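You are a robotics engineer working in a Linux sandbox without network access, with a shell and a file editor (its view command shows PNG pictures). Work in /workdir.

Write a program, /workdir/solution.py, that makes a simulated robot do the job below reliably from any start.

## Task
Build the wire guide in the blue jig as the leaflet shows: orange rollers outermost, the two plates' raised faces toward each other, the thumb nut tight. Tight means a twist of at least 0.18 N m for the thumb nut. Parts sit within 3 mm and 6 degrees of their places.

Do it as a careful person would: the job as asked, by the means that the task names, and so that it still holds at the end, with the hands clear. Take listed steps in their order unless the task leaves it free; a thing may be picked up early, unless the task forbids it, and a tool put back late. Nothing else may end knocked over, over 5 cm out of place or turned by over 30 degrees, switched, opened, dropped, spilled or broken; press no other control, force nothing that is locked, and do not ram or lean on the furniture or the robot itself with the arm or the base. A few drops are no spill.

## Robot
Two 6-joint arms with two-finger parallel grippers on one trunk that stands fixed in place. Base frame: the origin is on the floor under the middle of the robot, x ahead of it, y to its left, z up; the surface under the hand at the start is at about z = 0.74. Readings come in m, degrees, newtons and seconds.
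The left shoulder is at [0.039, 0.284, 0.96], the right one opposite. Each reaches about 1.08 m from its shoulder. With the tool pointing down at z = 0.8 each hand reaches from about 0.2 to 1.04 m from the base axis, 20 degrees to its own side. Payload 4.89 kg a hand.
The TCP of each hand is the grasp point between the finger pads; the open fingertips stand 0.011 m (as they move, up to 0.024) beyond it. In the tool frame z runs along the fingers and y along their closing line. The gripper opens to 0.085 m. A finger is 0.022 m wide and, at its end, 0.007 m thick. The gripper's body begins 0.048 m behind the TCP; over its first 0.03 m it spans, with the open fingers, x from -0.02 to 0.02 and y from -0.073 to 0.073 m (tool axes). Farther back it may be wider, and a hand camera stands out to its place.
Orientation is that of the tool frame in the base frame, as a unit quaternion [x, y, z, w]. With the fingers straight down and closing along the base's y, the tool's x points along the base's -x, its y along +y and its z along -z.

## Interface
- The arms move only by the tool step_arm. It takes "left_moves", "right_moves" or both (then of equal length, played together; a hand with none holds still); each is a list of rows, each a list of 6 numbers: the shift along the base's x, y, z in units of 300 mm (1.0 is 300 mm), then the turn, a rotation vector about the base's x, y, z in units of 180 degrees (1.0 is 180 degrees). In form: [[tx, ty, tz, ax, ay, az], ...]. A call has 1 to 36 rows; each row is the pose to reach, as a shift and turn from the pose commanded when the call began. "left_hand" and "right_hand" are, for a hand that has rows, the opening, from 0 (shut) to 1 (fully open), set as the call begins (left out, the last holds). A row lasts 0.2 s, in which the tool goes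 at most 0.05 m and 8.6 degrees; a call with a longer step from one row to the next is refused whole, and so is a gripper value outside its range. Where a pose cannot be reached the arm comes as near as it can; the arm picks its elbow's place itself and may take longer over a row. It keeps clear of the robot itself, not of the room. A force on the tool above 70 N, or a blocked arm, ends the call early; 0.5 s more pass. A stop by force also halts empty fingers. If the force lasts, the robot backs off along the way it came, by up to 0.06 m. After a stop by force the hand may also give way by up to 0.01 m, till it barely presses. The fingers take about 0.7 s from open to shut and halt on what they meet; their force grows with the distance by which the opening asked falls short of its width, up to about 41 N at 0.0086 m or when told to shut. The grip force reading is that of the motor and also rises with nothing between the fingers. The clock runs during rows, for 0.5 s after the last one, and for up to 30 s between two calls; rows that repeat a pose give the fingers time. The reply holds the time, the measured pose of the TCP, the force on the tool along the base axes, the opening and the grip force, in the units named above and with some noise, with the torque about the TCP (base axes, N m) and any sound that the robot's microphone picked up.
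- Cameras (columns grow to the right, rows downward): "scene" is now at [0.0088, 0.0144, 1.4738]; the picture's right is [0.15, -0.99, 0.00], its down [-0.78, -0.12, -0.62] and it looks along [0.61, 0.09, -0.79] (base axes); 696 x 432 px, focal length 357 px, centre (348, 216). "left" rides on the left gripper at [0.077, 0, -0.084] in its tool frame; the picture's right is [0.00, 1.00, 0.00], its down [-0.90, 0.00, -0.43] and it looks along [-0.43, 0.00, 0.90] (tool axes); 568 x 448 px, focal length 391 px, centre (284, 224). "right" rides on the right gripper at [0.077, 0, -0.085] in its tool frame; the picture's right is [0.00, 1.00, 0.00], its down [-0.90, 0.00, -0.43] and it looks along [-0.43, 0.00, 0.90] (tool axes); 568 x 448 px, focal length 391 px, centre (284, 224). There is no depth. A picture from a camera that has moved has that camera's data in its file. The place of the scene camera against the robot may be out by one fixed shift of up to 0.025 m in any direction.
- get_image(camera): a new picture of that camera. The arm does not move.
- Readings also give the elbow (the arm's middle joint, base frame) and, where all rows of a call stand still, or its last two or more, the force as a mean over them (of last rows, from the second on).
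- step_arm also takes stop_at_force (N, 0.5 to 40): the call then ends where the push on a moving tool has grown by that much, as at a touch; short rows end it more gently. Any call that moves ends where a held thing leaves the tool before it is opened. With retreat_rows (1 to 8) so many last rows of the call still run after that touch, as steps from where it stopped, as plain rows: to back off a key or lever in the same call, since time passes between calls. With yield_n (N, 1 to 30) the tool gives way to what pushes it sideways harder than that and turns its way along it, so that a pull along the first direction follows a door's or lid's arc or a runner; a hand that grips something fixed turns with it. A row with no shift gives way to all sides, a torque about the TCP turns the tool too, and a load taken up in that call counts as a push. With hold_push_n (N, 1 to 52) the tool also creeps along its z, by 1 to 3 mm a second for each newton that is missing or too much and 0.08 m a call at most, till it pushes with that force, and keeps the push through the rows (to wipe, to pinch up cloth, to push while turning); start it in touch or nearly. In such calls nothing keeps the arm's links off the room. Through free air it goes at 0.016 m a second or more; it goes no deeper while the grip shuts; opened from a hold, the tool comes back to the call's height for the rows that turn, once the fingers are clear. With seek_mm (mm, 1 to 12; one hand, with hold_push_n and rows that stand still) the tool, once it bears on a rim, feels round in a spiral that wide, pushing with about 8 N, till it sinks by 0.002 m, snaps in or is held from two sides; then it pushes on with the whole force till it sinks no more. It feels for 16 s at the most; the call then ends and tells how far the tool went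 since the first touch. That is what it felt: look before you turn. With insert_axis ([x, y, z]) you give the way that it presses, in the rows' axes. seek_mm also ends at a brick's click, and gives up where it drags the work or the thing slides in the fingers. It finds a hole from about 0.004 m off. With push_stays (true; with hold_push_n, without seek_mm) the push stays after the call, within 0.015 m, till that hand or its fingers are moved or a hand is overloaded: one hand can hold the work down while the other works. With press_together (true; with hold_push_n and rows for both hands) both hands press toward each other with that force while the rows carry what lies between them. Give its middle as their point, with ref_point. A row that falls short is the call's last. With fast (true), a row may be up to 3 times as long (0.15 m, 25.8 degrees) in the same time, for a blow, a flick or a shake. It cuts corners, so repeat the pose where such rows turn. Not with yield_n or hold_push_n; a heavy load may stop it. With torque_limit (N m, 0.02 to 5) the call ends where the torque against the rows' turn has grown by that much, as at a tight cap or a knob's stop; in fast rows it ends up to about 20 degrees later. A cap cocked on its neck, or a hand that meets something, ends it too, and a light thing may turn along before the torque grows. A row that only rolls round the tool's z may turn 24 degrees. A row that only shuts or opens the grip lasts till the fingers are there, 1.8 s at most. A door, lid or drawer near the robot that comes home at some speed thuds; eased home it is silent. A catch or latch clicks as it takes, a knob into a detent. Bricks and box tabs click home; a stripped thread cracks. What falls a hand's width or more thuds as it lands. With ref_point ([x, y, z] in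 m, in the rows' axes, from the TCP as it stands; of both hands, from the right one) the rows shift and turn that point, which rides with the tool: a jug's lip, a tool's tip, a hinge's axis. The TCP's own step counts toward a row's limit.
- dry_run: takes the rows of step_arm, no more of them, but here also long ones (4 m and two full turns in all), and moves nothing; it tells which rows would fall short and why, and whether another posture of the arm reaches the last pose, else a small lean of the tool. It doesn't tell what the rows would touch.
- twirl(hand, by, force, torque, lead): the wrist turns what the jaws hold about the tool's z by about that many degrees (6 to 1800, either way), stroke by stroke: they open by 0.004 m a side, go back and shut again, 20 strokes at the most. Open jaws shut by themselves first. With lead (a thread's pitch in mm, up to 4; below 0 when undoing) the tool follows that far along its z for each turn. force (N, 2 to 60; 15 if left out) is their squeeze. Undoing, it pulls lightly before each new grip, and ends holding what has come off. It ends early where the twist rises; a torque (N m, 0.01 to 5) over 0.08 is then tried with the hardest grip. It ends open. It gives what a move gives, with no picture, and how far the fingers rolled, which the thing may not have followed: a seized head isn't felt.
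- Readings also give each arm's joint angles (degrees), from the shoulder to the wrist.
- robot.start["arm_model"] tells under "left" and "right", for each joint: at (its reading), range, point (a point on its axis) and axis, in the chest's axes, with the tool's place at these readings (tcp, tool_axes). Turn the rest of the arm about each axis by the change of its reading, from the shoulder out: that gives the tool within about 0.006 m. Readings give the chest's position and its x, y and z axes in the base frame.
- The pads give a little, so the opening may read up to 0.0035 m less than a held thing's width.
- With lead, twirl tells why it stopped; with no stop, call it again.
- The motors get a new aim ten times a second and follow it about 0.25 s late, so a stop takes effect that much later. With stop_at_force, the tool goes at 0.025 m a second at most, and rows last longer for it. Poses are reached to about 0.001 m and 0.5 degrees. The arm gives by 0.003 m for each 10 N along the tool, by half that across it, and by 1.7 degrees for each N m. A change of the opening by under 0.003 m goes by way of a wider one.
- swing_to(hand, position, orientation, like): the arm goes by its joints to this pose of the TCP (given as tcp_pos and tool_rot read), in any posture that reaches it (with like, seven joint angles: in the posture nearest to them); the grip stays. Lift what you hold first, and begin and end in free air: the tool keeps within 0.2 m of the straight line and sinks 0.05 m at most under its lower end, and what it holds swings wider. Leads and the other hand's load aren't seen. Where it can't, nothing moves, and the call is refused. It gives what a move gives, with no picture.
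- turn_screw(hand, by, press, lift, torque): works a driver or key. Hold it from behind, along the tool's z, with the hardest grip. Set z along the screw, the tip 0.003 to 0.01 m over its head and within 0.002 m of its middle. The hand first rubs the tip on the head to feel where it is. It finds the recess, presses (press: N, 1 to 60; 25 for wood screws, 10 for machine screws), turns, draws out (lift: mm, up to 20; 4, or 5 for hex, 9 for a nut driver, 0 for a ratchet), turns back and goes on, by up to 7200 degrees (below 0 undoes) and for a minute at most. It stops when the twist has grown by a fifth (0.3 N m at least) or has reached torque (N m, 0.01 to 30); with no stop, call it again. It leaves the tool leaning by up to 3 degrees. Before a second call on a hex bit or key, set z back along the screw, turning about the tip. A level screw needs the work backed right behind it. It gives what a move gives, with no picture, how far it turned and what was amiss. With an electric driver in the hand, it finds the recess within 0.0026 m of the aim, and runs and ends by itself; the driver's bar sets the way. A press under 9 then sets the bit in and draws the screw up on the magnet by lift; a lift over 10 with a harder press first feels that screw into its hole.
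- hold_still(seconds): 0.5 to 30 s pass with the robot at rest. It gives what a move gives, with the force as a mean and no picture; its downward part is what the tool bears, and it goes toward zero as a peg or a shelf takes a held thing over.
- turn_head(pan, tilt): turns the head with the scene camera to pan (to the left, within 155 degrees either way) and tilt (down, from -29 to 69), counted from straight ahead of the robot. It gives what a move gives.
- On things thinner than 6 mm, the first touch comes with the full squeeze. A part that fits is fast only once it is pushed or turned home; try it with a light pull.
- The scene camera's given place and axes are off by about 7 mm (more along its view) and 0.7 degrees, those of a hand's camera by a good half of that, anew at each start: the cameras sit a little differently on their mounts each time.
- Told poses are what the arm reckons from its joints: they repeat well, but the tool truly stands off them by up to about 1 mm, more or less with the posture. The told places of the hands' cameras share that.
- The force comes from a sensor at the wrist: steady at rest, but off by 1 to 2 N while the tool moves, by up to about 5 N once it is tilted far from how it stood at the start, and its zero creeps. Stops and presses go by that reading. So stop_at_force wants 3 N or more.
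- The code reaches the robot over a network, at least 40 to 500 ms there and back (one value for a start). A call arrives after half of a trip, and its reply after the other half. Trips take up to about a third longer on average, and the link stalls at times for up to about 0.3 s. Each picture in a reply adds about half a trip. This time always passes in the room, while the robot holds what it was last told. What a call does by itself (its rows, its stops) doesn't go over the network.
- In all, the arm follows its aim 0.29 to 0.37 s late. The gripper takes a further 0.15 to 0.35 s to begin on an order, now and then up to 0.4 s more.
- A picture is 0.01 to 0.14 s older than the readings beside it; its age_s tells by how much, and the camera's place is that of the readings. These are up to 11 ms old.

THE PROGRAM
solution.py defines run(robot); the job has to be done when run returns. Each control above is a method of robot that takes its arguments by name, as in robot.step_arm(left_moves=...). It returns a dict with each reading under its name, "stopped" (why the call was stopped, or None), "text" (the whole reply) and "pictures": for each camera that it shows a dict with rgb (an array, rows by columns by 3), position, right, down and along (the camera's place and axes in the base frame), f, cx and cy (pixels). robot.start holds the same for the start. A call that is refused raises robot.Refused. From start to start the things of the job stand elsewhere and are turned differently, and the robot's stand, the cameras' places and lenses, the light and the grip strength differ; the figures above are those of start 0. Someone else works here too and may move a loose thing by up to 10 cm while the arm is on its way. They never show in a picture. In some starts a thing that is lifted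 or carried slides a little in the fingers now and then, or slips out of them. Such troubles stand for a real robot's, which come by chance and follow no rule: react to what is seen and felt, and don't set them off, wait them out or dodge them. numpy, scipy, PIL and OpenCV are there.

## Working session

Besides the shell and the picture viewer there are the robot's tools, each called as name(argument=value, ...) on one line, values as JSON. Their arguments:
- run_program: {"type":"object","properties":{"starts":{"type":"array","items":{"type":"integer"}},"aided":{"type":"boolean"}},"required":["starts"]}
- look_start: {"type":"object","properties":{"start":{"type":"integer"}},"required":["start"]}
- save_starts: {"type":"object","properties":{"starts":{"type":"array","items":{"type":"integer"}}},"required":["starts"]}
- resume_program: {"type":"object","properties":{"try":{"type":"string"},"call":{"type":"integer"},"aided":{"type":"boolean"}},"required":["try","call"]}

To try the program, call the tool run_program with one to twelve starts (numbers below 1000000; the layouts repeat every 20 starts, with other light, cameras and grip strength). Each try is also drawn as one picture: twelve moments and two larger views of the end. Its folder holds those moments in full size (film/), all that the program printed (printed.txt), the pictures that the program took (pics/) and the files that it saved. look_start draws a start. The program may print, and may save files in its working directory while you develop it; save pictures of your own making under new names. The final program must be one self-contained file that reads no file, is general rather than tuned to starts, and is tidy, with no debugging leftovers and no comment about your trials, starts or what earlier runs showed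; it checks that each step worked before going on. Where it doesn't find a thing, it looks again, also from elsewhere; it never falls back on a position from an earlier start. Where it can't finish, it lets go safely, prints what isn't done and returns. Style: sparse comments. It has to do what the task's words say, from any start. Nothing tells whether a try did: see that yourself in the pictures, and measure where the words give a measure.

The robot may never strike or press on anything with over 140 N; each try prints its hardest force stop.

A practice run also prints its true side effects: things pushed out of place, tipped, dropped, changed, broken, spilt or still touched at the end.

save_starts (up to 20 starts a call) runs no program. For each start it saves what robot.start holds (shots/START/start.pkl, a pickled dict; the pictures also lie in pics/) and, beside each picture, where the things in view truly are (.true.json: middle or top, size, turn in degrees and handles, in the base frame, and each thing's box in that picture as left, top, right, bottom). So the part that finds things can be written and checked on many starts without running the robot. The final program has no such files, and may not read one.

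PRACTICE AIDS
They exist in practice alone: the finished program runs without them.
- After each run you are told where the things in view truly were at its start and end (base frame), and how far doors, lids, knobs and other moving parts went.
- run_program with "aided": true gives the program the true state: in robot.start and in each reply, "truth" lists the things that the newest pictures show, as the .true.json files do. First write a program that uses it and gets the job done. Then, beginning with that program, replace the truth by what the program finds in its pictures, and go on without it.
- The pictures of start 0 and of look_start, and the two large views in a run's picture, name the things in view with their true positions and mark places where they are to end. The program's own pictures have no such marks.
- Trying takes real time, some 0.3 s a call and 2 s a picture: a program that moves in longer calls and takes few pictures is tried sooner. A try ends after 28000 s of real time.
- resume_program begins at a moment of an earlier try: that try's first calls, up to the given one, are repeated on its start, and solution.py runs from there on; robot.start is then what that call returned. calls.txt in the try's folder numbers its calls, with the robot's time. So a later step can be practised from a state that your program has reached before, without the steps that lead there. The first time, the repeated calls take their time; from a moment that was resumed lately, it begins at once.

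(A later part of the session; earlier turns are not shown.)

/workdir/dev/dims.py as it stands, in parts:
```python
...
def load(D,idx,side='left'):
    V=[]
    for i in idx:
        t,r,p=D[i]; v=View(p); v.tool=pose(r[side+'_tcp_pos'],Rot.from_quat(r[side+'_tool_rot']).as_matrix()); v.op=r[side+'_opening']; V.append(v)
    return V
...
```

```bash
cd /workdir; cat dev/exp1.py; cat dev/mont.py
```

```text
import pickle, time
LOG = []
def rep(h, tag):
    r = h.reply; s = h.side
    print(f"{r['t']:.1f} {tag}: pos {np.round(h.T[:3,3]*1000,1)} yaw {hand_yaw(h.T):.1f} F {r[s+'_contact_force']} M {r[s+'_moment']} op {h.opening*1000:.1f} gf {r[s+'_gripper_force']} stop {r['stopped']}", [l for l in r['text'].split('\n') if not any(l.startswith(k) for k in ('t:', 'left', 'right', 'chest', 'head'))])

def run(robot):
    L = Hand(robot, 'left')
    def look(tag, h=L, **kw):
        r = robot.get_image(camera=h.side); pic = r['pictures'][h.side]
        view = View(pic, h.T @ h.mount); view.tool, view.opening = h.T, h.opening
        LOG.append(dict(tag=tag, pic=pic, tool=h.T, opening=h.opening, mount=h.mount, truth=r.get('truth'), **kw))
        return view
    try:
        main(robot, L, look)
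    finally:
        pickle.dump(LOG, open('log.pkl', 'wb'))

def main(robot, L, look):
    truth = robot.start['truth']
    jig = flat(0.6603, 0.1303, TABLE, -90)
    views = []
    for yaw, lean in [(10, -15), (80, 0), (-100, 0), (-45, 15)]:
        g = hand_pose((0.66, 0.13, 0.85), yaw, lean)
        L.move(g, rest=1); L.settle(g); rep(L, 'cal')
        views.append(look('cal'))
    def place(x, v):
        return v.T @ inv(v.tool @ L.mount @ twist(x[:6])) @ jig @ twist(x[6:])
    x, share = solve(views, JIG, place, [5, 5, 5, 1, 1, 1, 5, 5, 1, 0, 0, 2], (14, 12, 10, 8, 6, 4, 3, 2, 2, 1.5))
    L.mount = L.mount @ twist(x[:6]); jig = jig @ twist(x[6:])
    print(x.round(2), share, jig[:3, 3], yaw_of(jig))
    Z = jig[2, 3]

    def carry(name, model, T, width, tip_h, pick_yaw, goal, place_yaw, entry, sym=True, lean=0):
        tcp = T[:3, 3].copy(); tcp[2] = tip_h + tip_reach(width)
        G = hand_pose(tcp, pick_yaw, lean)
        held = inv(G) @ T
        L.move(hand_pose((*L.T[:2, 3], 0.89), hand_yaw(L.T)), hand_pose((*tcp[:2], 0.89), pick_yaw, lean), opening=width + 0.014)
        L.move(raised(G, 0.03)); L.settle(raised(G, 0.03))
        L.move(G, step=0.004, stop_at_force=8); rep(L, name + ' down'); L.settle(G)
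        look(name + ' before', held=inv(L.T) @ T)
        held = inv(L.T) @ T
        L.grip(0); rep(L, name + ' grip'); L.grip(0); rep(L, name + ' grip2')
        L.move(raised(G, 0.025), step=0.005, rest=2); rep(L, name + ' lifted'); look(name + ' lifted', held=held)
        P = hand_pose(goal[:3, 3] - (hand_pose((0, 0, 0), place_yaw, lean)[:3, :3] @ held[:3, 3]), place_yaw, lean)
        top = Z + 0.088 + (G[2, 3] - T[2, 3]) + (0.012 if T[2, 2] < 0 else 0)
        L.move(raised(G, top - G[2, 3]), raised(P, top - P[2, 3]), step=0.03); rep(L, name + ' carried')
        L.move(raised(P, entry + 0.003)); L.settle(raised(P, entry + 0.003)); rep(L, name + ' above'); look(name + ' above', held=held)
        L.move(raised(P, -0.0015), step=0.0015, stop_at_force=8, rest=2); rep(L, name + ' in')
        print('   short by', round((L.T[2, 3] - P[2, 3]) * 1000, 2), 'side', np.round((L.T[:2, 3] - P[:2, 3]) * 1000, 2))
        look(name + ' in', held=held)
        if name == 'nut':
            return
        L.grip(width + 0.008); rep(L, name + ' open')
        L.move(raised(P, 0.04), step=0.01, rest=2); look(name + ' done', goal=goal)

    def find(name, model, T, spread, yaw, h=0.075):
        g = hand_pose((*T[:2, 3], Z + h), yaw)
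        L.move(hand_pose((*L.T[:2, 3], 0.89), hand_yaw(L.T)), hand_pose((*T[:2, 3], 0.89), yaw), opening=0.085); L.move(g); L.settle(g)
        v = look(name + ' find', T=T)
        T2, share = fit([v], model, T, spread)
        print(name, 'found', np.round((T2[:3, 3] - T[:3, 3]) * 1000, 2), round(yaw_of(T2) - yaw_of(T), 2), share)
        return T2
    th = lambda n: [t for t in truth if t['name'] == n]
    at = lambda t, z=0: flat(*t['centre'][:2], Z + z, t['yaw'])
    S = at(th('axle stand')[0])
    S = S @ flat(-0.04, 0, 0)
    g = hand_pose((*S[:2, 3], Z + 0.115), -30)
    L.move(raised(L.T, 0.04), g); L.settle(g)
    S, share = fit([look('stand')], STAND, at(th('axle stand')[0]), [5, 5, 1, 0, 0, 3]); print('stand', S[:3, 3], yaw_of(S), share)
    sy, jy = yaw_of(S), yaw_of(jig)
    B = S @ flat(-0.08, 0, 0.012)
    carry('bolt', BOLT, B, 0.005, B[2, 3] + 0.038, sy + 90, jig @ flat(BOLT_AT * MM, 0, 0.011), jy + 90, 0.006)
    t = [t for t in th('rail plate') if t['tilt'] == 0][0]
    T = find('plate1', PLATE, at(t), [5, 5, 0.5, 0, 0, 3], t['yaw'])
    carry('plate1', PLATE, T, 0.0312, T[2, 3] + 0.005, yaw_of(T), jig @ flat(0, 0, 0.016), jy, 0.058)
    for k in range(4):
        T = S @ flat((k - 1) * 0.04, 0, 0.004)
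        carry(f'pin{k}', PIN, T, 0.008, T[2, 3] + 0.024, -40, jig @ flat(HOLES[k] * MM, 0, 0.016), jy, 0.012, lean=0 if k < 2 else 17)
    rollers = [th('orange roller')[0], *th('white roller'), th('orange roller')[1]]
    for k, t in enumerate(rollers):
        yaw = -45 if k != 1 else -135
        T = find(f'roller{k}', ROLLER, at(t), [5, 5, 0.3, 0, 0, 0], yaw)
        carry(f'roller{k}', ROLLER, T, 0.018, T[2, 3] + 0.006, yaw, jig @ flat(HOLES[k] * MM, 0, 0.028), jy, 0.038)
    T = find('spacer', SPACER, at(th('spacer')[0]), [5, 5, 0.3, 0, 0, 0], -45)
    carry('spacer', SPACER, T, 0.026, T[2, 3] + 0.006, -45, jig @ flat(BOLT_AT * MM, 0, 0.028), jy, 0.046)
    t = [t for t in th('rail plate') if t['tilt'] == 180][0]
    flip = pose(rot=turn('x', 180))
    T = find('plate2', PLATE, at(t, 0.012) @ flip, [5, 5, 0.5, 0, 0, 3], t['yaw'])
    carry('plate2', PLATE, T, 0.038, T[2, 3] - 0.009, yaw_of(T), jig @ flat(0, 0, 0.066) @ flip, jy, 0.020)
    R = Hand(robot, 'right')
    t = th('thumb nut')[0]
    L.move(hand_pose((0.6, 0.3, 0.9), 0))
    G = hand_pose((*t['centre'][:2], Z + 0.004 + 0.0235), 100)
    R.move(raised(G, 0.12), opening=0.04); R.settle(raised(G, 0.03)); R.settle(G); R.grip(0); R.grip(0); rep(R, 'relay')
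    P = hand_pose((0.55, -0.05, G[2, 3]), 60)
    R.move(raised(G, 0.09), raised(P, 0.09), raised(P, 0.005)); R.move(raised(P, -0.001), step=0.0015, stop_at_force=8); rep(R, 'relay down')
    R.grip(0.04); R.move(raised(P, 0.1), hand_pose((0.5, -0.4, 0.95), 0))
    T = find('nut', NUT, flat(0.55, -0.05, Z), [5, 5, 0.3, 0, 0, 0], -45)
    carry('nut', NUT, T, 0.0265, T[2, 3] + 0.004, -45, jig @ flat(BOLT_AT * MM, 0, 0.072), 0, 0.003)
import sys
from PIL import Image, ImageDraw
def mont(files,out,cols=2,scale=1.0,rot=False,crop=None):
    ims=[Image.open(f).convert('RGB') for f in files]
    if crop: ims=[i.crop(crop) for i in ims]
    if rot: ims=[i.rotate(180) for i in ims]
    ims=[i.resize((int(i.width*scale),int(i.height*scale)),Image.LANCZOS) for i in ims]
    w=max(i.width for i in ims);h=max(i.height for i in ims)
    W=Image.new('RGB',(w*cols,h*((len(ims)+cols-1)//cols)))
    for k,i in enumerate(ims):
        ImageDraw.Draw(i).text((2,2),'/'.join(files[k].split('/')[-3::2]),fill=(255,255,0))
        W.paste(i,((k%cols)*w,(k//cols)*h))
    W.save(out)
if __name__=='__main__':
    import argparse
    a=argparse.ArgumentParser();a.add_argument('out');a.add_argument('files',nargs='+');a.add_argument('-c',type=int,default=2);a.add_argument('-s',type=float,default=1);a.add_argument('-r',action='store_true');a.add_argument('--crop',type=int,nargs=4)
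    a=a.parse_args();mont(a.files,a.out,a.c,a.s,a.r,a.crop)
```

```bash
cd /workdir; cat runs/004_start0/printed.txt | cut -c1-230 | head -150; ls runs/004_start0 runs/004_start0/film
```

```text
5.1 cal: pos [659.4 129.5 849.7] yaw 9.9 F [-0.2, -1.0, -0.1] M [0.13, 0.02, 0.01] op 85.3 gf 0.0 stop None []
11.5 cal: pos [660.  129.8 850. ] yaw 79.9 F [0.0, 0.3, 0.7] M [-0.03, 0.01, 0.01] op 85.3 gf 0.1 stop None []
21.4 cal: pos [659.9 130.2 849.9] yaw -100.0 F [0.1, -0.2, 1.1] M [0.03, 0.02, 0.02] op 85.3 gf 0.0 stop None []
26.3 cal: pos [660.1 130.1 850. ] yaw -45.0 F [0.4, -0.5, 0.9] M [0.09, 0.07, -0.01] op 85.3 gf 0.0 stop None []
[-1.8   2.12 -2.52  0.25  0.04  0.08 -0.08 -0.09  0.52  0.    0.   -0.06] 0.9087470449172577 [0.6602115  0.13038119 0.7405184 ] -90.05794831981416
stand [ 0.75247667 -0.14021218  0.74103074] -81.72112698796754 0.9074626865671642
42.5 bolt down: pos [741.5 -61.3 815.2] yaw 8.5 F [0.1, 0.3, 0.6] M [-0.04, 0.02, 0.02] op 19.2 gf 0.1 stop None []
47.7 bolt grip: pos [741.6 -61.3 815.2] yaw 8.1 F [-0.6, -0.3, 0.1] M [0.06, -0.09, 0.01] op 4.3 gf 37.4 stop None []
49.2 bolt grip2: pos [741.5 -61.3 815.2] yaw 8.1 F [-0.4, -0.4, 0.4] M [0.08, -0.06, 0.02] op 4.3 gf 37.3 stop None []
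51.3 bolt lifted: pos [740.9 -60.7 839.9] yaw 8.1 F [0.5, -0.3, 0.0] M [0.06, 0.07, 0.01] op 4.3 gf 37.1 stop None []
54.3 bolt carried: pos [659.8 170.3 890.3] yaw 0.1 F [0.4, -0.1, -1.0] M [0.05, 0.06, 0.02] op 4.3 gf 37.5 stop None []
57.7 bolt above: pos [660.1 170.4 822.8] yaw 0.0 F [0.3, -0.5, -0.1] M [0.08, 0.06, 0.02] op 4.3 gf 37.5 stop None []
59.8 bolt in: pos [659.9 170.4 819.1] yaw -0.0 F [0.5, 0.1, 1.5] M [-0.01, 0.03, 0.02] op 4.3 gf 37.2 stop stopped in row 7 (left hand): the force on the tool changed by as much as was asked; the commanded pose now lies on the row
   short by 5.41 side [-0.1  -0.04]
61.6 bolt open: pos [659.9 170.5 819.1] yaw -0.0 F [0.1, 0.2, 0.9] M [-0.03, 0.03, 0.02] op 12.7 gf 0.2 stop None []
plate1 found [ 0.54 -0.17 -0.32] -0.43 0.9448275862068966
78.9 plate1 down: pos [480.9  71.5 767.8] yaw -39.8 F [0.3, 0.0, 1.2] M [0.02, 0.05, 0.04] op 45.1 gf 0.0 stop None []
84.1 plate1 grip: pos [479.9  71.1 768.7] yaw -39.8 F [-0.1, -0.1, 0.5] M [-0.01, -0.03, 0.02] op 31.3 gf 41.1 stop None []
85.5 plate1 grip2: pos [479.9  71.1 768.7] yaw -39.8 F [0.3, -0.5, 0.5] M [0.05, -0.01, 0.02] op 31.3 gf 40.1 stop None []
87.6 plate1 lifted: pos [480.7  72.3 793.1] yaw -39.3 F [-0.7, -0.5, -1.4] M [0.06, -0.08, 0.0] op 31.3 gf 40.8 stop None []
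90.4 plate1 carried: pos [659.  130.2 856.3] yaw -90.0 F [-0.8, -0.7, -0.9] M [0.09, -0.1, 0.03] op 31.3 gf 40.5 stop None []
94.7 plate1 above: pos [659.2 129.8 846.1] yaw -89.8 F [-0.2, -0.3, -1.0] M [0.04, -0.01, 0.02] op 31.3 gf 40.8 stop None []
105.1 plate1 in: pos [659.6 129.7 784.9] yaw -90.1 F [2.5, -0.1, 3.9] M [0.05, 0.04, -0.11] op 30.8 gf 40.8 stop None []
   short by -0.12 side [ 0.36 -0.71]
107.3 plate1 open: pos [659.6 129.7 784.9] yaw -90.1 F [0.5, -1.0, 1.0] M [0.15, 0.06, 0.02] op 39.7 gf 0.1 stop None []
119.0 pin0 down: pos [ 746.  -100.4  793.2] yaw -39.9 F [0.4, -0.2, 0.9] M [0.04, 0.07, 0.02] op 21.6 gf 0.2 stop None []
124.3 pin0 grip: pos [ 747.1 -100.3  792.9] yaw -40.2 F [0.0, -0.7, 1.0] M [0.06, 0.03, 0.02] op 7.6 gf 41.1 stop None []
125.7 pin0 grip2: pos [ 747.  -100.3  792.9] yaw -40.2 F [-0.1, -0.6, 0.9] M [0.05, 0.03, 0.02] op 7.6 gf 41.2 stop None []
128.0 pin0 lifted: pos [ 746.7 -100.1  817.8] yaw -39.8 F [0.0, -0.8, 0.0] M [0.12, 0.0, -0.01] op 7.6 gf 41.0 stop None []
131.0 pin0 carried: pos [660.5 138.  876.8] yaw -90.1 F [-0.4, -0.5, 0.0] M [0.08, -0.07, 0.01] op 7.6 gf 40.9 stop None []
133.2 pin0 above: pos [660.7 138.4 819.4] yaw -90.1 F [0.0, 0.3, -0.1] M [-0.05, 0.03, 0.02] op 7.6 gf 40.8 stop None []
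135.6 pin0 in: pos [660.4 138.  813. ] yaw -90.1 F [0.5, -0.5, -0.1] M [0.07, 0.08, -0.01] op 7.6 gf 40.7 stop stopped in row 9 (left hand): the force on the tool changed by as much as was asked; the commanded pose now lies on the
   short by 8.71 side [-0.28 -0.39]
137.4 pin0 open: pos [660.2 138.9 813.2] yaw -90.1 F [0.4, -0.3, -0.4] M [0.05, 0.05, 0.02] op 15.7 gf 0.0 stop None []
149.1 pin1 down: pos [ 752.8 -140.4  793. ] yaw -40.0 F [0.4, -0.5, 0.3] M [0.08, 0.07, 0.02] op 22.4 gf 0.1 stop None []
154.4 pin1 grip: pos [ 752.4 -139.9  793.1] yaw -40.0 F [0.7, -0.1, 0.5] M [0.04, 0.1, 0.01] op 7.6 gf 41.2 stop None []
155.8 pin1 grip2: pos [ 752.4 -139.9  793.1] yaw -40.0 F [0.2, -0.3, 0.2] M [0.04, 0.04, 0.01] op 7.6 gf 40.1 stop None []
157.9 pin1 lifted: pos [ 752.7 -141.2  817.9] yaw -40.0 F [-0.9, -0.9, -0.6] M [0.14, -0.11, 0.02] op 7.6 gf 40.7 stop None []
161.1 pin1 carried: pos [659.9 118.8 876.5] yaw -89.8 F [-0.2, -1.0, 0.7] M [0.16, -0.03, 0.01] op 7.6 gf 40.7 stop None []
165.6 pin1 above: pos [660.4 117.5 819.6] yaw -89.8 F [-0.1, -0.5, -0.2] M [0.07, 0.01, 0.01] op 7.6 gf 40.7 stop None []
169.2 pin1 in: pos [660.4 118.6 805.2] yaw -90.3 F [-1.2, -0.4, 4.3] M [0.08, -0.05, 0.03] op 7.6 gf 40.2 stop None []
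   short by 0.61 side [-0.09  0.23]
170.8 pin1 open: pos [660.5 118.6 803. ] yaw -90.3 F [-0.1, -1.1, 0.9] M [0.15, -0.02, 0.02] op 15.7 gf 0.1 stop None []
182.8 pin2 down: pos [ 758.3 -179.8  793.3] yaw -39.9 F [1.1, -0.7, 0.5] M [0.14, 0.17, 0.0] op 22.4 gf 0.0 stop None []
185.8 pin2 grip: pos [ 758.3 -179.7  793.1] yaw -40.5 F [0.3, -0.6, 0.5] M [0.12, 0.03, 0.01] op 7.6 gf 40.3 stop None []
187.1 pin2 grip2: pos [ 758.3 -179.7  793.1] yaw -40.5 F [0.2, -0.5, 0.2] M [0.08, 0.02, 0.0] op 7.6 gf 41.0 stop None []
189.2 pin2 lifted: pos [ 758.  -179.9  817.5] yaw -40.2 F [0.4, -0.9, 0.6] M [0.17, 0.08, 0.0] op 7.6 gf 40.9 stop None []
192.4 pin2 carried: pos [660.4  96.2 876.7] yaw -89.4 F [-0.1, -1.5, 0.3] M [0.23, -0.03, 0.04] op 7.6 gf 41.5 stop None []
196.9 pin2 above: pos [660.2  96.6 819.3] yaw -90.0 F [0.2, -1.2, 0.4] M [0.21, 0.04, 0.02] op 7.6 gf 40.7 stop None []
200.3 pin2 in: pos [660.5  96.1 804.9] yaw -90.1 F [-1.0, 0.0, 3.7] M [0.1, 0.03, 0.05] op 7.6 gf 40.9 stop None []
   short by 0.31 side [ 0.11 -0.43]
202.0 pin2 open: pos [660.4  95.6 803. ] yaw -90.1 F [-0.4, -1.2, -0.3] M [0.15, -0.04, 0.06] op 15.7 gf 0.1 stop None []
214.3 pin3 down: pos [ 764.1 -219.4  793. ] yaw -40.0 F [0.9, -0.6, 1.2] M [0.14, 0.15, 0.0] op 22.4 gf 0.2 stop None []
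217.2 pin3 grip: pos [ 764.  -219.3  793.1] yaw -39.9 F [0.6, -0.8, 0.4] M [0.14, 0.11, 0.0] op 7.6 gf 40.4 stop None []
218.6 pin3 grip2: pos [ 764.  -219.3  793.1] yaw -39.9 F [0.8, -0.8, 0.4] M [0.13, 0.11, 0.01] op 7.6 gf 40.9 stop None []
220.7 pin3 lifted: pos [ 763.8 -219.5  817.9] yaw -40.0 F [0.4, -0.2, 0.2] M [0.06, 0.07, -0.02] op 7.6 gf 40.8 stop None []
224.1 pin3 carried: pos [660.4  75.7 876.7] yaw -90.1 F [-0.7, -1.4, 0.3] M [0.21, -0.09, 0.06] op 7.6 gf 41.0 stop None []
228.6 pin3 above: pos [660.3  76.1 819.1] yaw -90.2 F [0.2, -0.4, 0.1] M [0.07, 0.05, 0.03] op 7.6 gf 40.7 stop None []
232.0 pin3 in: pos [660.1  75.5 805.1] yaw -89.7 F [-0.6, -1.6, 4.2] M [0.13, 0.0, 0.04] op 7.6 gf 40.8 stop None []
   short by 0.51 side [-0.26  0.14]
233.8 pin3 open: pos [660.   75.4 803.1] yaw -89.8 F [0.4, -0.7, 0.7] M [0.13, 0.07, 0.02] op 15.7 gf 0.0 stop None []
roller0 found [ 0.55 -0.17  0.06] 0.0 0.8941798941798942
249.6 roller0 down: pos [ 631.3 -194.3  770.3] yaw -44.7 F [-0.1, -0.4, 0.7] M [0.05, -0.01, 0.02] op 31.6 gf 0.0 stop None []
255.1 roller0 grip: pos [ 631.7 -194.2  770.7] yaw -44.7 F [0.7, -0.7, 0.4] M [0.12, 0.11, 0.02] op 17.5 gf 40.9 stop None []
256.4 roller0 grip2: pos [ 631.7 -194.2  770.7] yaw -44.7 F [0.3, -0.9, 0.3] M [0.15, 0.05, 0.02] op 17.5 gf 40.5 stop None []
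258.6 roller0 lifted: pos [ 631.4 -194.2  794.8] yaw -45.2 F [0.1, 0.2, -0.5] M [-0.03, 0.02, 0.01] op 17.5 gf 40.5 stop None []
262.4 roller0 carried: pos [659.8 138.  859.3] yaw -90.2 F [0.3, -0.9, 0.1] M [0.13, 0.04, 0.04] op 17.5 gf 41.3 stop None []
266.7 roller0 above: pos [660.6 138.1 839.8] yaw -89.7 F [-0.1, 0.2, -0.3] M [-0.01, 0.0, 0.01] op 17.5 gf 41.2 stop None []
273.8 roller0 in: pos [660.7 137.8 798.5] yaw -90.3 F [0.4, -0.5, 3.1] M [0.09, 0.06, 0.03] op 17.5 gf 41.2 stop None []
   short by -0.14 side [ 0.35 -0.34]
275.6 roller0 open: pos [660.4 137.8 797.2] yaw -90.3 F [0.1, -0.2, 0.7] M [0.04, 0.01, 0.01] op 26.5 gf 0.1 stop None []
roller1 found [0.29 0.52 0.03] 0.0 0.9259259259259259
291.9 roller1 down: pos [611.9 243.9 783.8] yaw -135.2 F [-0.1, -0.5, 1.2] M [0.06, 0.05, 0.02] op 31.6 gf 0.1 stop stopped in row 8 (left hand): the force on the tool changed by as much as was asked; the commanded pose now lies o
297.4 roller1 grip: pos [614.1 242.7 784.4] yaw -135.6 F [0.2, -0.8, 1.2] M [0.11, 0.03, 0.01] op 19.2 gf 0.0 stop stopped in row 1 (left hand): the force on the tool passed its limit at 70 N (the readings are from after the stop)
299.4 roller1 grip2: pos [613.6 243.  784.3] yaw -135.7 F [-4.5, 4.2, 2.1] M [0.17, 0.13, 0.0] op 17.5 gf 40.6 stop None ['stops so far: 2, the hardest at 72 N']
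301.1 roller1 lifted: pos [612.5 243.3 794.8] yaw -135.1 F [0.3, -0.3, 0.3] M [0.05, 0.05, 0.0] op 17.5 gf 40.8 stop None ['stops so far: 2, the hardest at 72 N']
303.7 roller1 carried: pos [668.8 117.6 858.3] yaw -89.7 F [-0.4, 0.3, 0.5] M [-0.04, -0.07, 0.01] op 17.5 gf 40.7 stop None ['stops so far: 2, the hardest at 72 N']
308.0 roller1 above: pos [669.4 118.1 850.8] yaw -89.7 F [0.1, -0.8, -0.2] M [0.12, 0.03, 0.0] op 17.5 gf 41.1 stop None ['stops so far: 2, the hardest at 72 N']
310.0 roller1 in: pos [670.2 117.9 848. ] yaw -89.7 F [-0.4, -0.5, 1.7] M [0.08, -0.04, 0.02] op 17.5 gf 40.7 stop stopped in row 7 (left hand): the force on the tool changed by as much as was asked; the commanded pose now lies on
   short by 38.49 side [ 1.06 -0.33]
312.0 roller1 open: pos [669.2 117.6 847.8] yaw -89.7 F [-0.2, -0.7, 0.3] M [0.1, -0.02, 0.0] op 25.7 gf 0.1 stop None ['stops so far: 2, the hardest at 72 N']
roller2 found [0.3  0.32 0.13] 0.0 0.8429319371727748
329.1 roller2 down: pos [762.6 130.4 770.3] yaw -44.8 F [-0.6, -0.6, 1.3] M [0.09, -0.09, 0.01] op 32.4 gf 0.0 stop None ['stops so far: 2, the hardest at 72 N']
334.5 roller2 grip: pos [761.7 130.2 770.6] yaw -44.9 F [-0.1, -0.6, 0.7] M [0.09, -0.01, 0.02] op 17.5 gf 40.7 stop None ['stops so far: 2, the hardest at 72 N']
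335.8 roller2 grip2: pos [761.7 130.2 770.6] yaw -44.9 F [0.0, -0.8, 0.9] M [0.13, 0.0, 0.0] op 17.5 gf 40.3 stop None ['stops so far: 2, the hardest at 72 N']
338.1 roller2 lifted: pos [762.9 130.5 795.8] yaw -44.9 F [-0.3, -0.6, -0.7] M [0.08, -0.04, 0.01] op 17.5 gf 40.7 stop None ['stops so far: 2, the hardest at 72 N']
340.9 roller2 carried: pos [660.3  96.  858.5] yaw -90.2 F [0.0, -1.1, 0.6] M [0.16, 0.01, 0.01] op 17.5 gf 40.6 stop None ['stops so far: 2, the hardest at 72 N']
345.3 roller2 above: pos [660.7  95.3 839. ] yaw -89.7 F [-0.4, -0.5, 0.9] M [0.08, -0.06, 0.0] op 17.5 gf 40.7 stop None ['stops so far: 2, the hardest at 72 N']
352.3 roller2 in: pos [660.6  96.9 798.2] yaw -90.1 F [-0.2, -0.5, 2.8] M [0.04, 0.02, 0.01] op 17.5 gf 40.7 stop None ['stops so far: 2, the hardest at 72 N']
   short by -0.07 side [0.24 0.65]
354.1 roller2 open: pos [660.5  96.9 797.5] yaw -90.1 F [0.0, -0.7, 0.7] M [0.1, 0.01, 0.02] op 25.7 gf 0.1 stop None ['stops so far: 2, the hardest at 72 N']
roller3 found [ 0.45 -0.07  0.08] 0.0 0.9153439153439153
372.5 roller3 down: pos [794.7  59.  770. ] yaw -45.0 F [0.4, 0.3, 0.9] M [-0.03, 0.04, 0.02] op 32.1 gf 0.1 stop None ['stops so far: 2, the hardest at 72 N']
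377.9 roller3 grip: pos [794.9  59.  770.5] yaw -45.0 F [-0.3, -0.6, 0.0] M [0.06, -0.04, 0.02] op 17.3 gf 40.7 stop None ['stops so far: 2, the hardest at 72 N']
379.2 roller3 grip2: pos [794.9  59.  770.5] yaw -45.0 F [-0.2, -0.5, -0.1] M [0.06, -0.04, 0.02] op 17.3 gf 40.8 stop None ['stops so far: 2, the hardest at 72 N']
381.6 roller3 lifted: pos [795.5  59.3 795.3] yaw -44.9 F [0.1, -0.1, -0.2] M [0.03, 0.03, 0.0] op 17.3 gf 40.8 stop None ['stops so far: 2, the hardest at 72 N']
384.4 roller3 carried: pos [660.1  75.8 858.7] yaw -89.8 F [0.8, -0.7, 0.6] M [0.12, 0.12, 0.01] op 17.3 gf 40.8 stop None ['stops so far: 2, the hardest at 72 N']
388.7 roller3 above: pos [659.4  76.  839.4] yaw -90.3 F [0.8, 0.0, 0.8] M [0.01, 0.12, 0.01] op 17.3 gf 40.5 stop None ['stops so far: 2, the hardest at 72 N']
395.7 roller3 in: pos [659.8  75.7 798.3] yaw -90.3 F [-1.0, -0.2, 3.6] M [0.08, -0.05, 0.0] op 17.3 gf 40.6 stop None ['stops so far: 2, the hardest at 72 N']
   short by -0.12 side [-0.05 -0.2 ]
397.5 roller3 open: pos [660.1  75.5 797.5] yaw -90.0 F [-0.2, -1.0, 0.8] M [0.14, -0.03, 0.03] op 26.5 gf 0.2 stop None ['stops so far: 2, the hardest at 72 N']
spacer found [ 0.1  -0.24  0.12] 0.0 0.9714285714285714
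414.8 spacer down: pos [ 552.2 -173.1  770.6] yaw -45.4 F [0.1, -0.3, 1.3] M [0.04, 0.04, 0.03] op 40.0 gf 0.1 stop None ['stops so far: 2, the hardest at 72 N']
420.0 spacer grip: pos [ 551.4 -173.6  770.7] yaw -45.0 F [0.0, -0.2, 0.5] M [0.0, 0.02, 0.01] op 25.7 gf 40.2 stop None ['stops so far: 2, the hardest at 72 N']
421.3 spacer grip2: pos [ 551.4 -173.6  770.7] yaw -45.0 F [-0.1, -0.2, 0.6] M [0.01, -0.01, 0.0] op 25.7 gf 41.2 stop None ['stops so far: 2, the hardest at 72 N']
423.4 spacer lifted: pos [ 551.9 -173.3  794.7] yaw -45.0 F [-0.1, 0.0, 0.3] M [0.02, 0.0, 0.01] op 25.7 gf 40.7 stop None ['stops so far: 2, the hardest at 72 N']
427.4 spacer carried: pos [659.6 171.3 858.1] yaw -89.8 F [0.1, -1.0, 0.4] M [0.15, 0.03, 0.01] op 25.7 gf 40.9 stop None ['stops so far: 2, the hardest at 72 N']
431.7 spacer above: pos [659.8 171.3 847.2] yaw -89.8 F [-0.1, -0.6, 0.0] M [0.08, -0.02, 0.03] op 25.7 gf 40.8 stop None ['stops so far: 2, the hardest at 72 N']
439.8 spacer in: pos [660.  171.  798.7] yaw -89.8 F [-1.0, -0.2, 3.5] M [0.06, -0.03, 0.02] op 25.7 gf 40.6 stop None ['stops so far: 2, the hardest at 72 N']
   short by 0.33 side [ 0.42 -0.23]
441.6 spacer open: pos [659.8 171.1 796.8] yaw -89.8 F [0.0, -0.4, 0.2] M [0.06, 0.02, 0.02] op 34.3 gf 0.0 stop None ['stops so far: 2, the hardest at 72 N']
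plate2 found [-0.21  0.66 -0.51] 0.32 0.9863013698630136
459.2 plate2 down: pos [679.8 378.9 764.9] yaw -85.5 F [0.1, -0.7, 0.6] M [0.11, 0.03, 0.03] op 52.4 gf 0.1 stop None ['stops so far: 2, the hardest at 72 N']
464.6 plate2 grip: pos [680.  378.6 765.6] yaw -85.5 F [-0.2, -0.3, 1.1] M [-0.12, 0.07, -0.01] op 38.1 gf 41.0 stop None ['stops so far: 2, the hardest at 72 N']
465.9 plate2 grip2: pos [680.1 378.5 765.6] yaw -85.5 F [-0.3, -1.2, 2.3] M [0.28, 0.13, 0.06] op 38.1 gf 41.3 stop None ['stops so far: 2, the hardest at 72 N']
468.0 plate2 lifted: pos [679.8 378.4 790.3] yaw -86.0 F [0.3, -0.6, -1.7] M [0.09, 0.05, 0.01] op 38.1 gf 41.2 stop None ['stops so far: 2, the hardest at 72 N']
471.2 plate2 carried: pos [660.  130.6 853.7] yaw -89.8 F [-0.1, -0.8, -1.1] M [0.12, 0.01, 0.02] op 38.1 gf 40.4 stop None ['stops so far: 2, the hardest at 72 N']
473.3 plate2 above: pos [660.4 130.6 842.8] yaw -90.3 F [0.3, -0.3, -1.2] M [0.03, 0.05, 0.03] op 38.1 gf 40.3 stop None ['stops so far: 2, the hardest at 72 N']
477.9 plate2 in: pos [660.4 130.8 819.4] yaw -90.3 F [0.6, -1.0, 1.9] M [0.16, 0.1, 0.02] op 38.1 gf 40.8 stop None ['stops so far: 2, the hardest at 72 N']
   short by -0.51 side [-0.09  0.12]
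479.5 plate2 open: pos [660.4 130.7 818.2] yaw -90.3 F [0.3, -1.1, 0.5] M [0.15, 0.05, 0.02] op 45.9 gf 0.0 stop None ['stops so far: 2, the hardest at 72 N']
498.8 relay: pos [ 830.4 -184.3  768.9] yaw 99.8 F [-0.6, -0.7, 1.0] M [0.12, -0.08, -0.01] op 25.7 gf 40.9 stop None ['stops so far: 2, the hardest at 72 N']
503.8 relay down: pos [550.8 -50.1 769. ] yaw 60.1 F [-2.3, -1.0, 5.8] M [-0.03, 0.03, 0.04] op 25.7 gf 40.7 stop None ['stops so far: 2, the hardest at 72 N']
nut found [0. 0. 0.] 0.0 0.0
525.1 nut down: pos [549.4 -50.5 767.4] yaw -44.6 F [0.2, -1.4, 0.7] M [0.19, 0.05, 0.0] op 40.5 gf 0.0 stop None ['stops so far: 2, the hardest at 72 N']
530.5 nut grip: pos [550.3 -50.  767.8] yaw -45.0 F [0.6, 0.0, 0.1] M [0.0, 0.1, 0.02] op 0.0 gf 28.3 stop None ['stops so far: 2, the hardest at 72 N']
531.9 nut grip2: pos [550.3 -50.  767.8] yaw -45.0 F [1.0, 0.1, 0.1] M [-0.03, 0.16, 0.0] op 0.0 gf 28.7 stop None ['stops so far: 2, the hardest at 72 N']
534.2 nut lifted: pos [550.5 -50.1 793. ] yaw -45.0 F [0.2, -1.0, 0.7] M [0.13, 0.03, -0.01] op 0.0 gf 28.7 stop None ['stops so far: 2, the hardest at 72 N']
537.4 nut carried: pos [660.  171.  856.2] yaw 0.2 F [-0.3, -0.7, 1.1] M [0.08, -0.02, 0.01] op 0.0 gf 28.7 stop None ['stops so far: 2, the hardest at 72 N']
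541.7 nut above: pos [659.9 170.9 845.2] yaw -0.5 F [0.0, -0.4, 0.5] M [0.06, 0.03, 0.01] op 0.0 gf 28.3 stop None ['stops so far: 2, the hardest at 72 N']
543.9 nut in: pos [660.8 171.2 839.1] yaw 0.2 F [-0.3, -0.4, 0.5] M [0.04, -0.03, 0.0] op 0.0 gf 28.4 stop None ['stops so far: 2, the hardest at 72 N']
   short by -0.7 side [0.31 0.26]
runs/004_start0:
calls.txt
film
film.png
log.pkl
pics
printed.txt
solution.py

runs/004_start0/film:
00_0s.png
01_24s.png
02_48s.png
03_79s.png
04_109s.png
05_139s.png
06_178s.png
07_224s.png
08_278s.png
09_363s.png
10_451s.png
11_544s.png
```

```bash
cd /workdir; mkdir -p tmp/r4; python3 - <<'E'
import pickle
from PIL import Image
L=pickle.load(open('runs/004_start0/log.pkl','rb'))
for i,l in enumerate(L):
    Image.fromarray(l['pic']['rgb']).save(f"tmp/r4/{i:02d}_{l['tag'].replace(' ','_')}.png")
print([ (i,l['tag']) for i,l in enumerate(L)])
E
python3 dev/mont.py tmp/m.png tmp/r4/*bolt_lifted* tmp/r4/*bolt_above* tmp/r4/*plate1_lifted* tmp/r4/*plate1_above* tmp/r4/*pin0_lifted* tmp/r4/*pin0_above* -c 3
```

```text
[(0, 'cal'), (1, 'cal'), (2, 'cal'), (3, 'cal'), (4, 'stand'), (5, 'bolt before'), (6, 'bolt lifted'), (7, 'bolt above'), (8, 'bolt in'), (9, 'bolt done'), (10, 'plate1 find'), (11, 'plate1 before'), (12, 'plate1 lifted'), (13, 'plate1 above'), (14, 'plate1 in'), (15, 'plate1 done'), (16, 'pin0 before'), (17, 'pin0 lifted'), (18, 'pin0 above'), (19, 'pin0 in'), (20, 'pin0 done'), (21, 'pin1 before'), (22, 'pin1 lifted'), (23, 'pin1 above'), (24, 'pin1 in'), (25, 'pin1 done'), (26, 'pin2 before'), (27, 'pin2 lifted'), (28, 'pin2 above'), (29, 'pin2 in'), (30, 'pin2 done'), (31, 'pin3 before'), (32, 'pin3 lifted'), (33, 'pin3 above'), (34, 'pin3 in'), (35, 'pin3 done'), (36, 'roller0 find'), (37, 'roller0 before'), (38, 'roller0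 lifted'), (39, 'roller0 above'), (40, 'roller0 in'), (41, 'roller0 done'), (42, 'roller1 find'), (43, 'roller1 before'), (44, 'roller1 lifted'), (45, 'roller1 above'), (46, 'roller1 in'), (47, 'roller1 done'), (48, 'roller2 find'), (49, 'roller2 before'), (50, 'roller2 lifted'), (51, 'roller2 above'), (52, 'roller2 in'), (53, 'roller2 done'), (54, 'roller3 find'), (55, 'roller3 before'), (56, 'roller3 lifted'), (57, 'roller3 above'), (58, 'roller3 in'), (59, 'roller3 done'), (60, 'spacer find'), (61, 'spacer before'), (62, 'spacer lifted'), (63, 'spacer above'), (64, 'spacer in'), (65, 'spacer done'), (66, 'plate2 find'), (67, 'plate2 before'), (68, 'plate2 lifted'), (69, 'plate2 above'), (70, 'plate2 in'), (71, 'plate2 done'), (72, 'nut find'), (73, 'nut before'), (74, 'nut lifted'), (75, 'nut above'), (76, 'nut in')]
```

View /workdir/tmp/m.png

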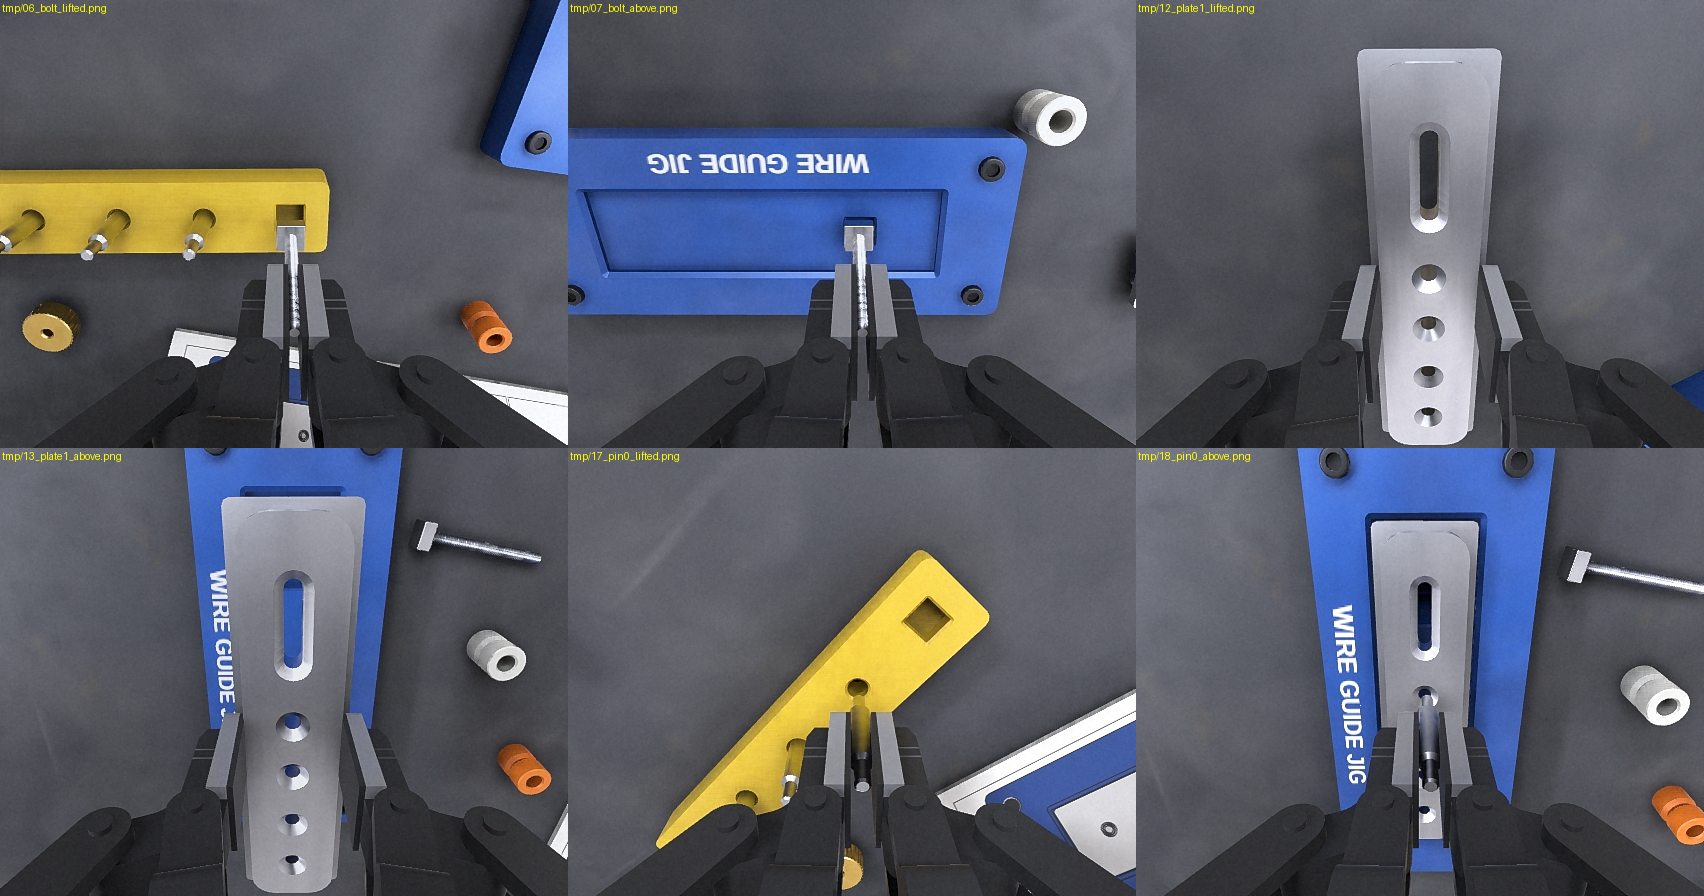

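```bash
cd /workdir; python3 dev/mont.py tmp/m.png tmp/r4/05* tmp/r4/06* tmp/r4/07* tmp/r4/08* tmp/r4/09* tmp/r4/19* -c 3 -s 3 --crop 200 170 390 360; python3 - <<'E'
import pickle
L=pickle.load(open('runs/004_start0/log.pkl','rb'))
for i in (8,9,10,13,76):
    print(i,[(t['name'],t.get('centre'),t.get('tilt'),t.get('yaw')) for t in (L[i]['truth'] or [])])
E
```

```text
8 [('square head bolt', [0.659, 0.17, 0.787], 1, -90.0), ('rail plate', [0.48, 0.072, 0.746], 0, -39.0), ('rail plate', [0.68, 0.378, 0.746], 180, -86.0), ('axle pin', [0.746, -0.101, 0.769], 0, -82.0), ('orange roller', [0.631, -0.194, 0.752], 0, 94.0), ('white roller', [0.611, 0.244, 0.752], 0, 40.0), ('axle pin', [0.758, -0.18, 0.769], 0, -82.0), ('white roller', [0.762, 0.13, 0.752], 0, -55.0), ('axle pin', [0.764, -0.219, 0.769], 0, -82.0), ('orange roller', [0.795, 0.059, 0.752], 0, 30.0), ('spacer', [0.552, -0.173, 0.753], 0, -125.0), ('thumb nut', [0.831, -0.184, 0.748], 0, -77.0), ('leaflet', [0.94, 0.086, 0.873], 0, -94.0), ('axle stand', [0.752, -0.14, 0.75], 0, -82.0)]
9 [('square head bolt', [0.747, 0.181, 0.744], 94, -11.0), ('rail plate', [0.48, 0.072, 0.746], 0, -39.0), ('rail plate', [0.68, 0.378, 0.746], 180, -86.0), ('axle pin', [0.746, -0.101, 0.769], 0, -82.0), ('orange roller', [0.631, -0.194, 0.752], 0, 94.0), ('white roller', [0.611, 0.244, 0.752], 0, 40.0), ('axle pin', [0.758, -0.18, 0.769], 0, -82.0), ('white roller', [0.762, 0.13, 0.752], 0, -55.0), ('axle pin', [0.764, -0.219, 0.769], 0, -82.0), ('orange roller', [0.795, 0.059, 0.752], 0, 30.0), ('spacer', [0.552, -0.173, 0.753], 0, -125.0), ('thumb nut', [0.831, -0.184, 0.748], 0, -77.0), ('leaflet', [0.94, 0.086, 0.873], 0, -94.0), ('axle stand', [0.752, -0.14, 0.75], 0, -82.0)]
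10 [('square head bolt', [0.747, 0.181, 0.744], 94, -11.0), ('rail plate', [0.48, 0.072, 0.746], 0, -39.0), ('rail plate', [0.68, 0.378, 0.746], 180, -86.0), ('axle pin', [0.746, -0.101, 0.769], 0, -82.0), ('orange roller', [0.631, -0.194, 0.752], 0, 94.0), ('white roller', [0.611, 0.244, 0.752], 0, 40.0), ('axle pin', [0.758, -0.18, 0.769], 0, -82.0), ('white roller', [0.762, 0.13, 0.752], 0, -55.0), ('axle pin', [0.764, -0.219, 0.769], 0, -82.0), ('orange roller', [0.795, 0.059, 0.752], 0, 30.0), ('spacer', [0.552, -0.173, 0.753], 0, -125.0), ('thumb nut', [0.831, -0.184, 0.748], 0, -77.0), ('axle stand', [0.752, -0.14, 0.75], 0, -82.0)]
13 [('square head bolt', [0.747, 0.181, 0.744], 94, -11.0), ('rail plate', [0.659, 0.13, 0.823], 0, -90.0), ('rail plate', [0.68, 0.378, 0.746], 180, -86.0), ('axle pin', [0.746, -0.101, 0.769], 0, -82.0), ('orange roller', [0.631, -0.194, 0.752], 0, 94.0), ('white roller', [0.611, 0.244, 0.752], 0, 40.0), ('axle pin', [0.758, -0.18, 0.769], 0, -82.0), ('white roller', [0.762, 0.13, 0.752], 0, -55.0), ('axle pin', [0.764, -0.219, 0.769], 0, -82.0), ('orange roller', [0.795, 0.059, 0.752], 0, 30.0), ('spacer', [0.552, -0.173, 0.753], 0, -125.0), ('thumb nut', [0.831, -0.184, 0.748], 0, -77.0), ('leaflet', [0.94, 0.086, 0.873], 0, -94.0), ('axle stand', [0.752, -0.14, 0.75], 0, -82.0)]
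76 [('square head bolt', [0.747, 0.181, 0.744], 94, -11.0), ('rail plate', [0.66, 0.13, 0.762], 0, -90.0), ('rail plate', [0.66, 0.131, 0.8], 180, -90.0), ('axle pin', [0.66, 0.138, 0.781], 0, -139.0), ('orange roller', [0.66, 0.138, 0.78], 0, 49.0), ('axle pin', [0.66, 0.118, 0.781], 0, -127.0), ('white roller', [0.807, 0.125, 0.749], 90, -78.0), ('axle pin', [0.66, 0.096, 0.781], 1, -131.0), ('white roller', [0.66, 0.096, 0.78], 0, -100.0), ('axle pin', [0.66, 0.076, 0.781], 1, -131.0), ('orange roller', [0.66, 0.075, 0.78], 0, -16.0), ('spacer', [0.66, 0.17, 0.781], 0, -169.0), ('thumb nut', [0.572, 0.036, 0.748], 0, -120.0), ('leaflet', [0.94, 0.086, 0.873], 0, -94.0), ('axle stand', [0.752, -0.14, 0.75], 0, -82.0)]
```

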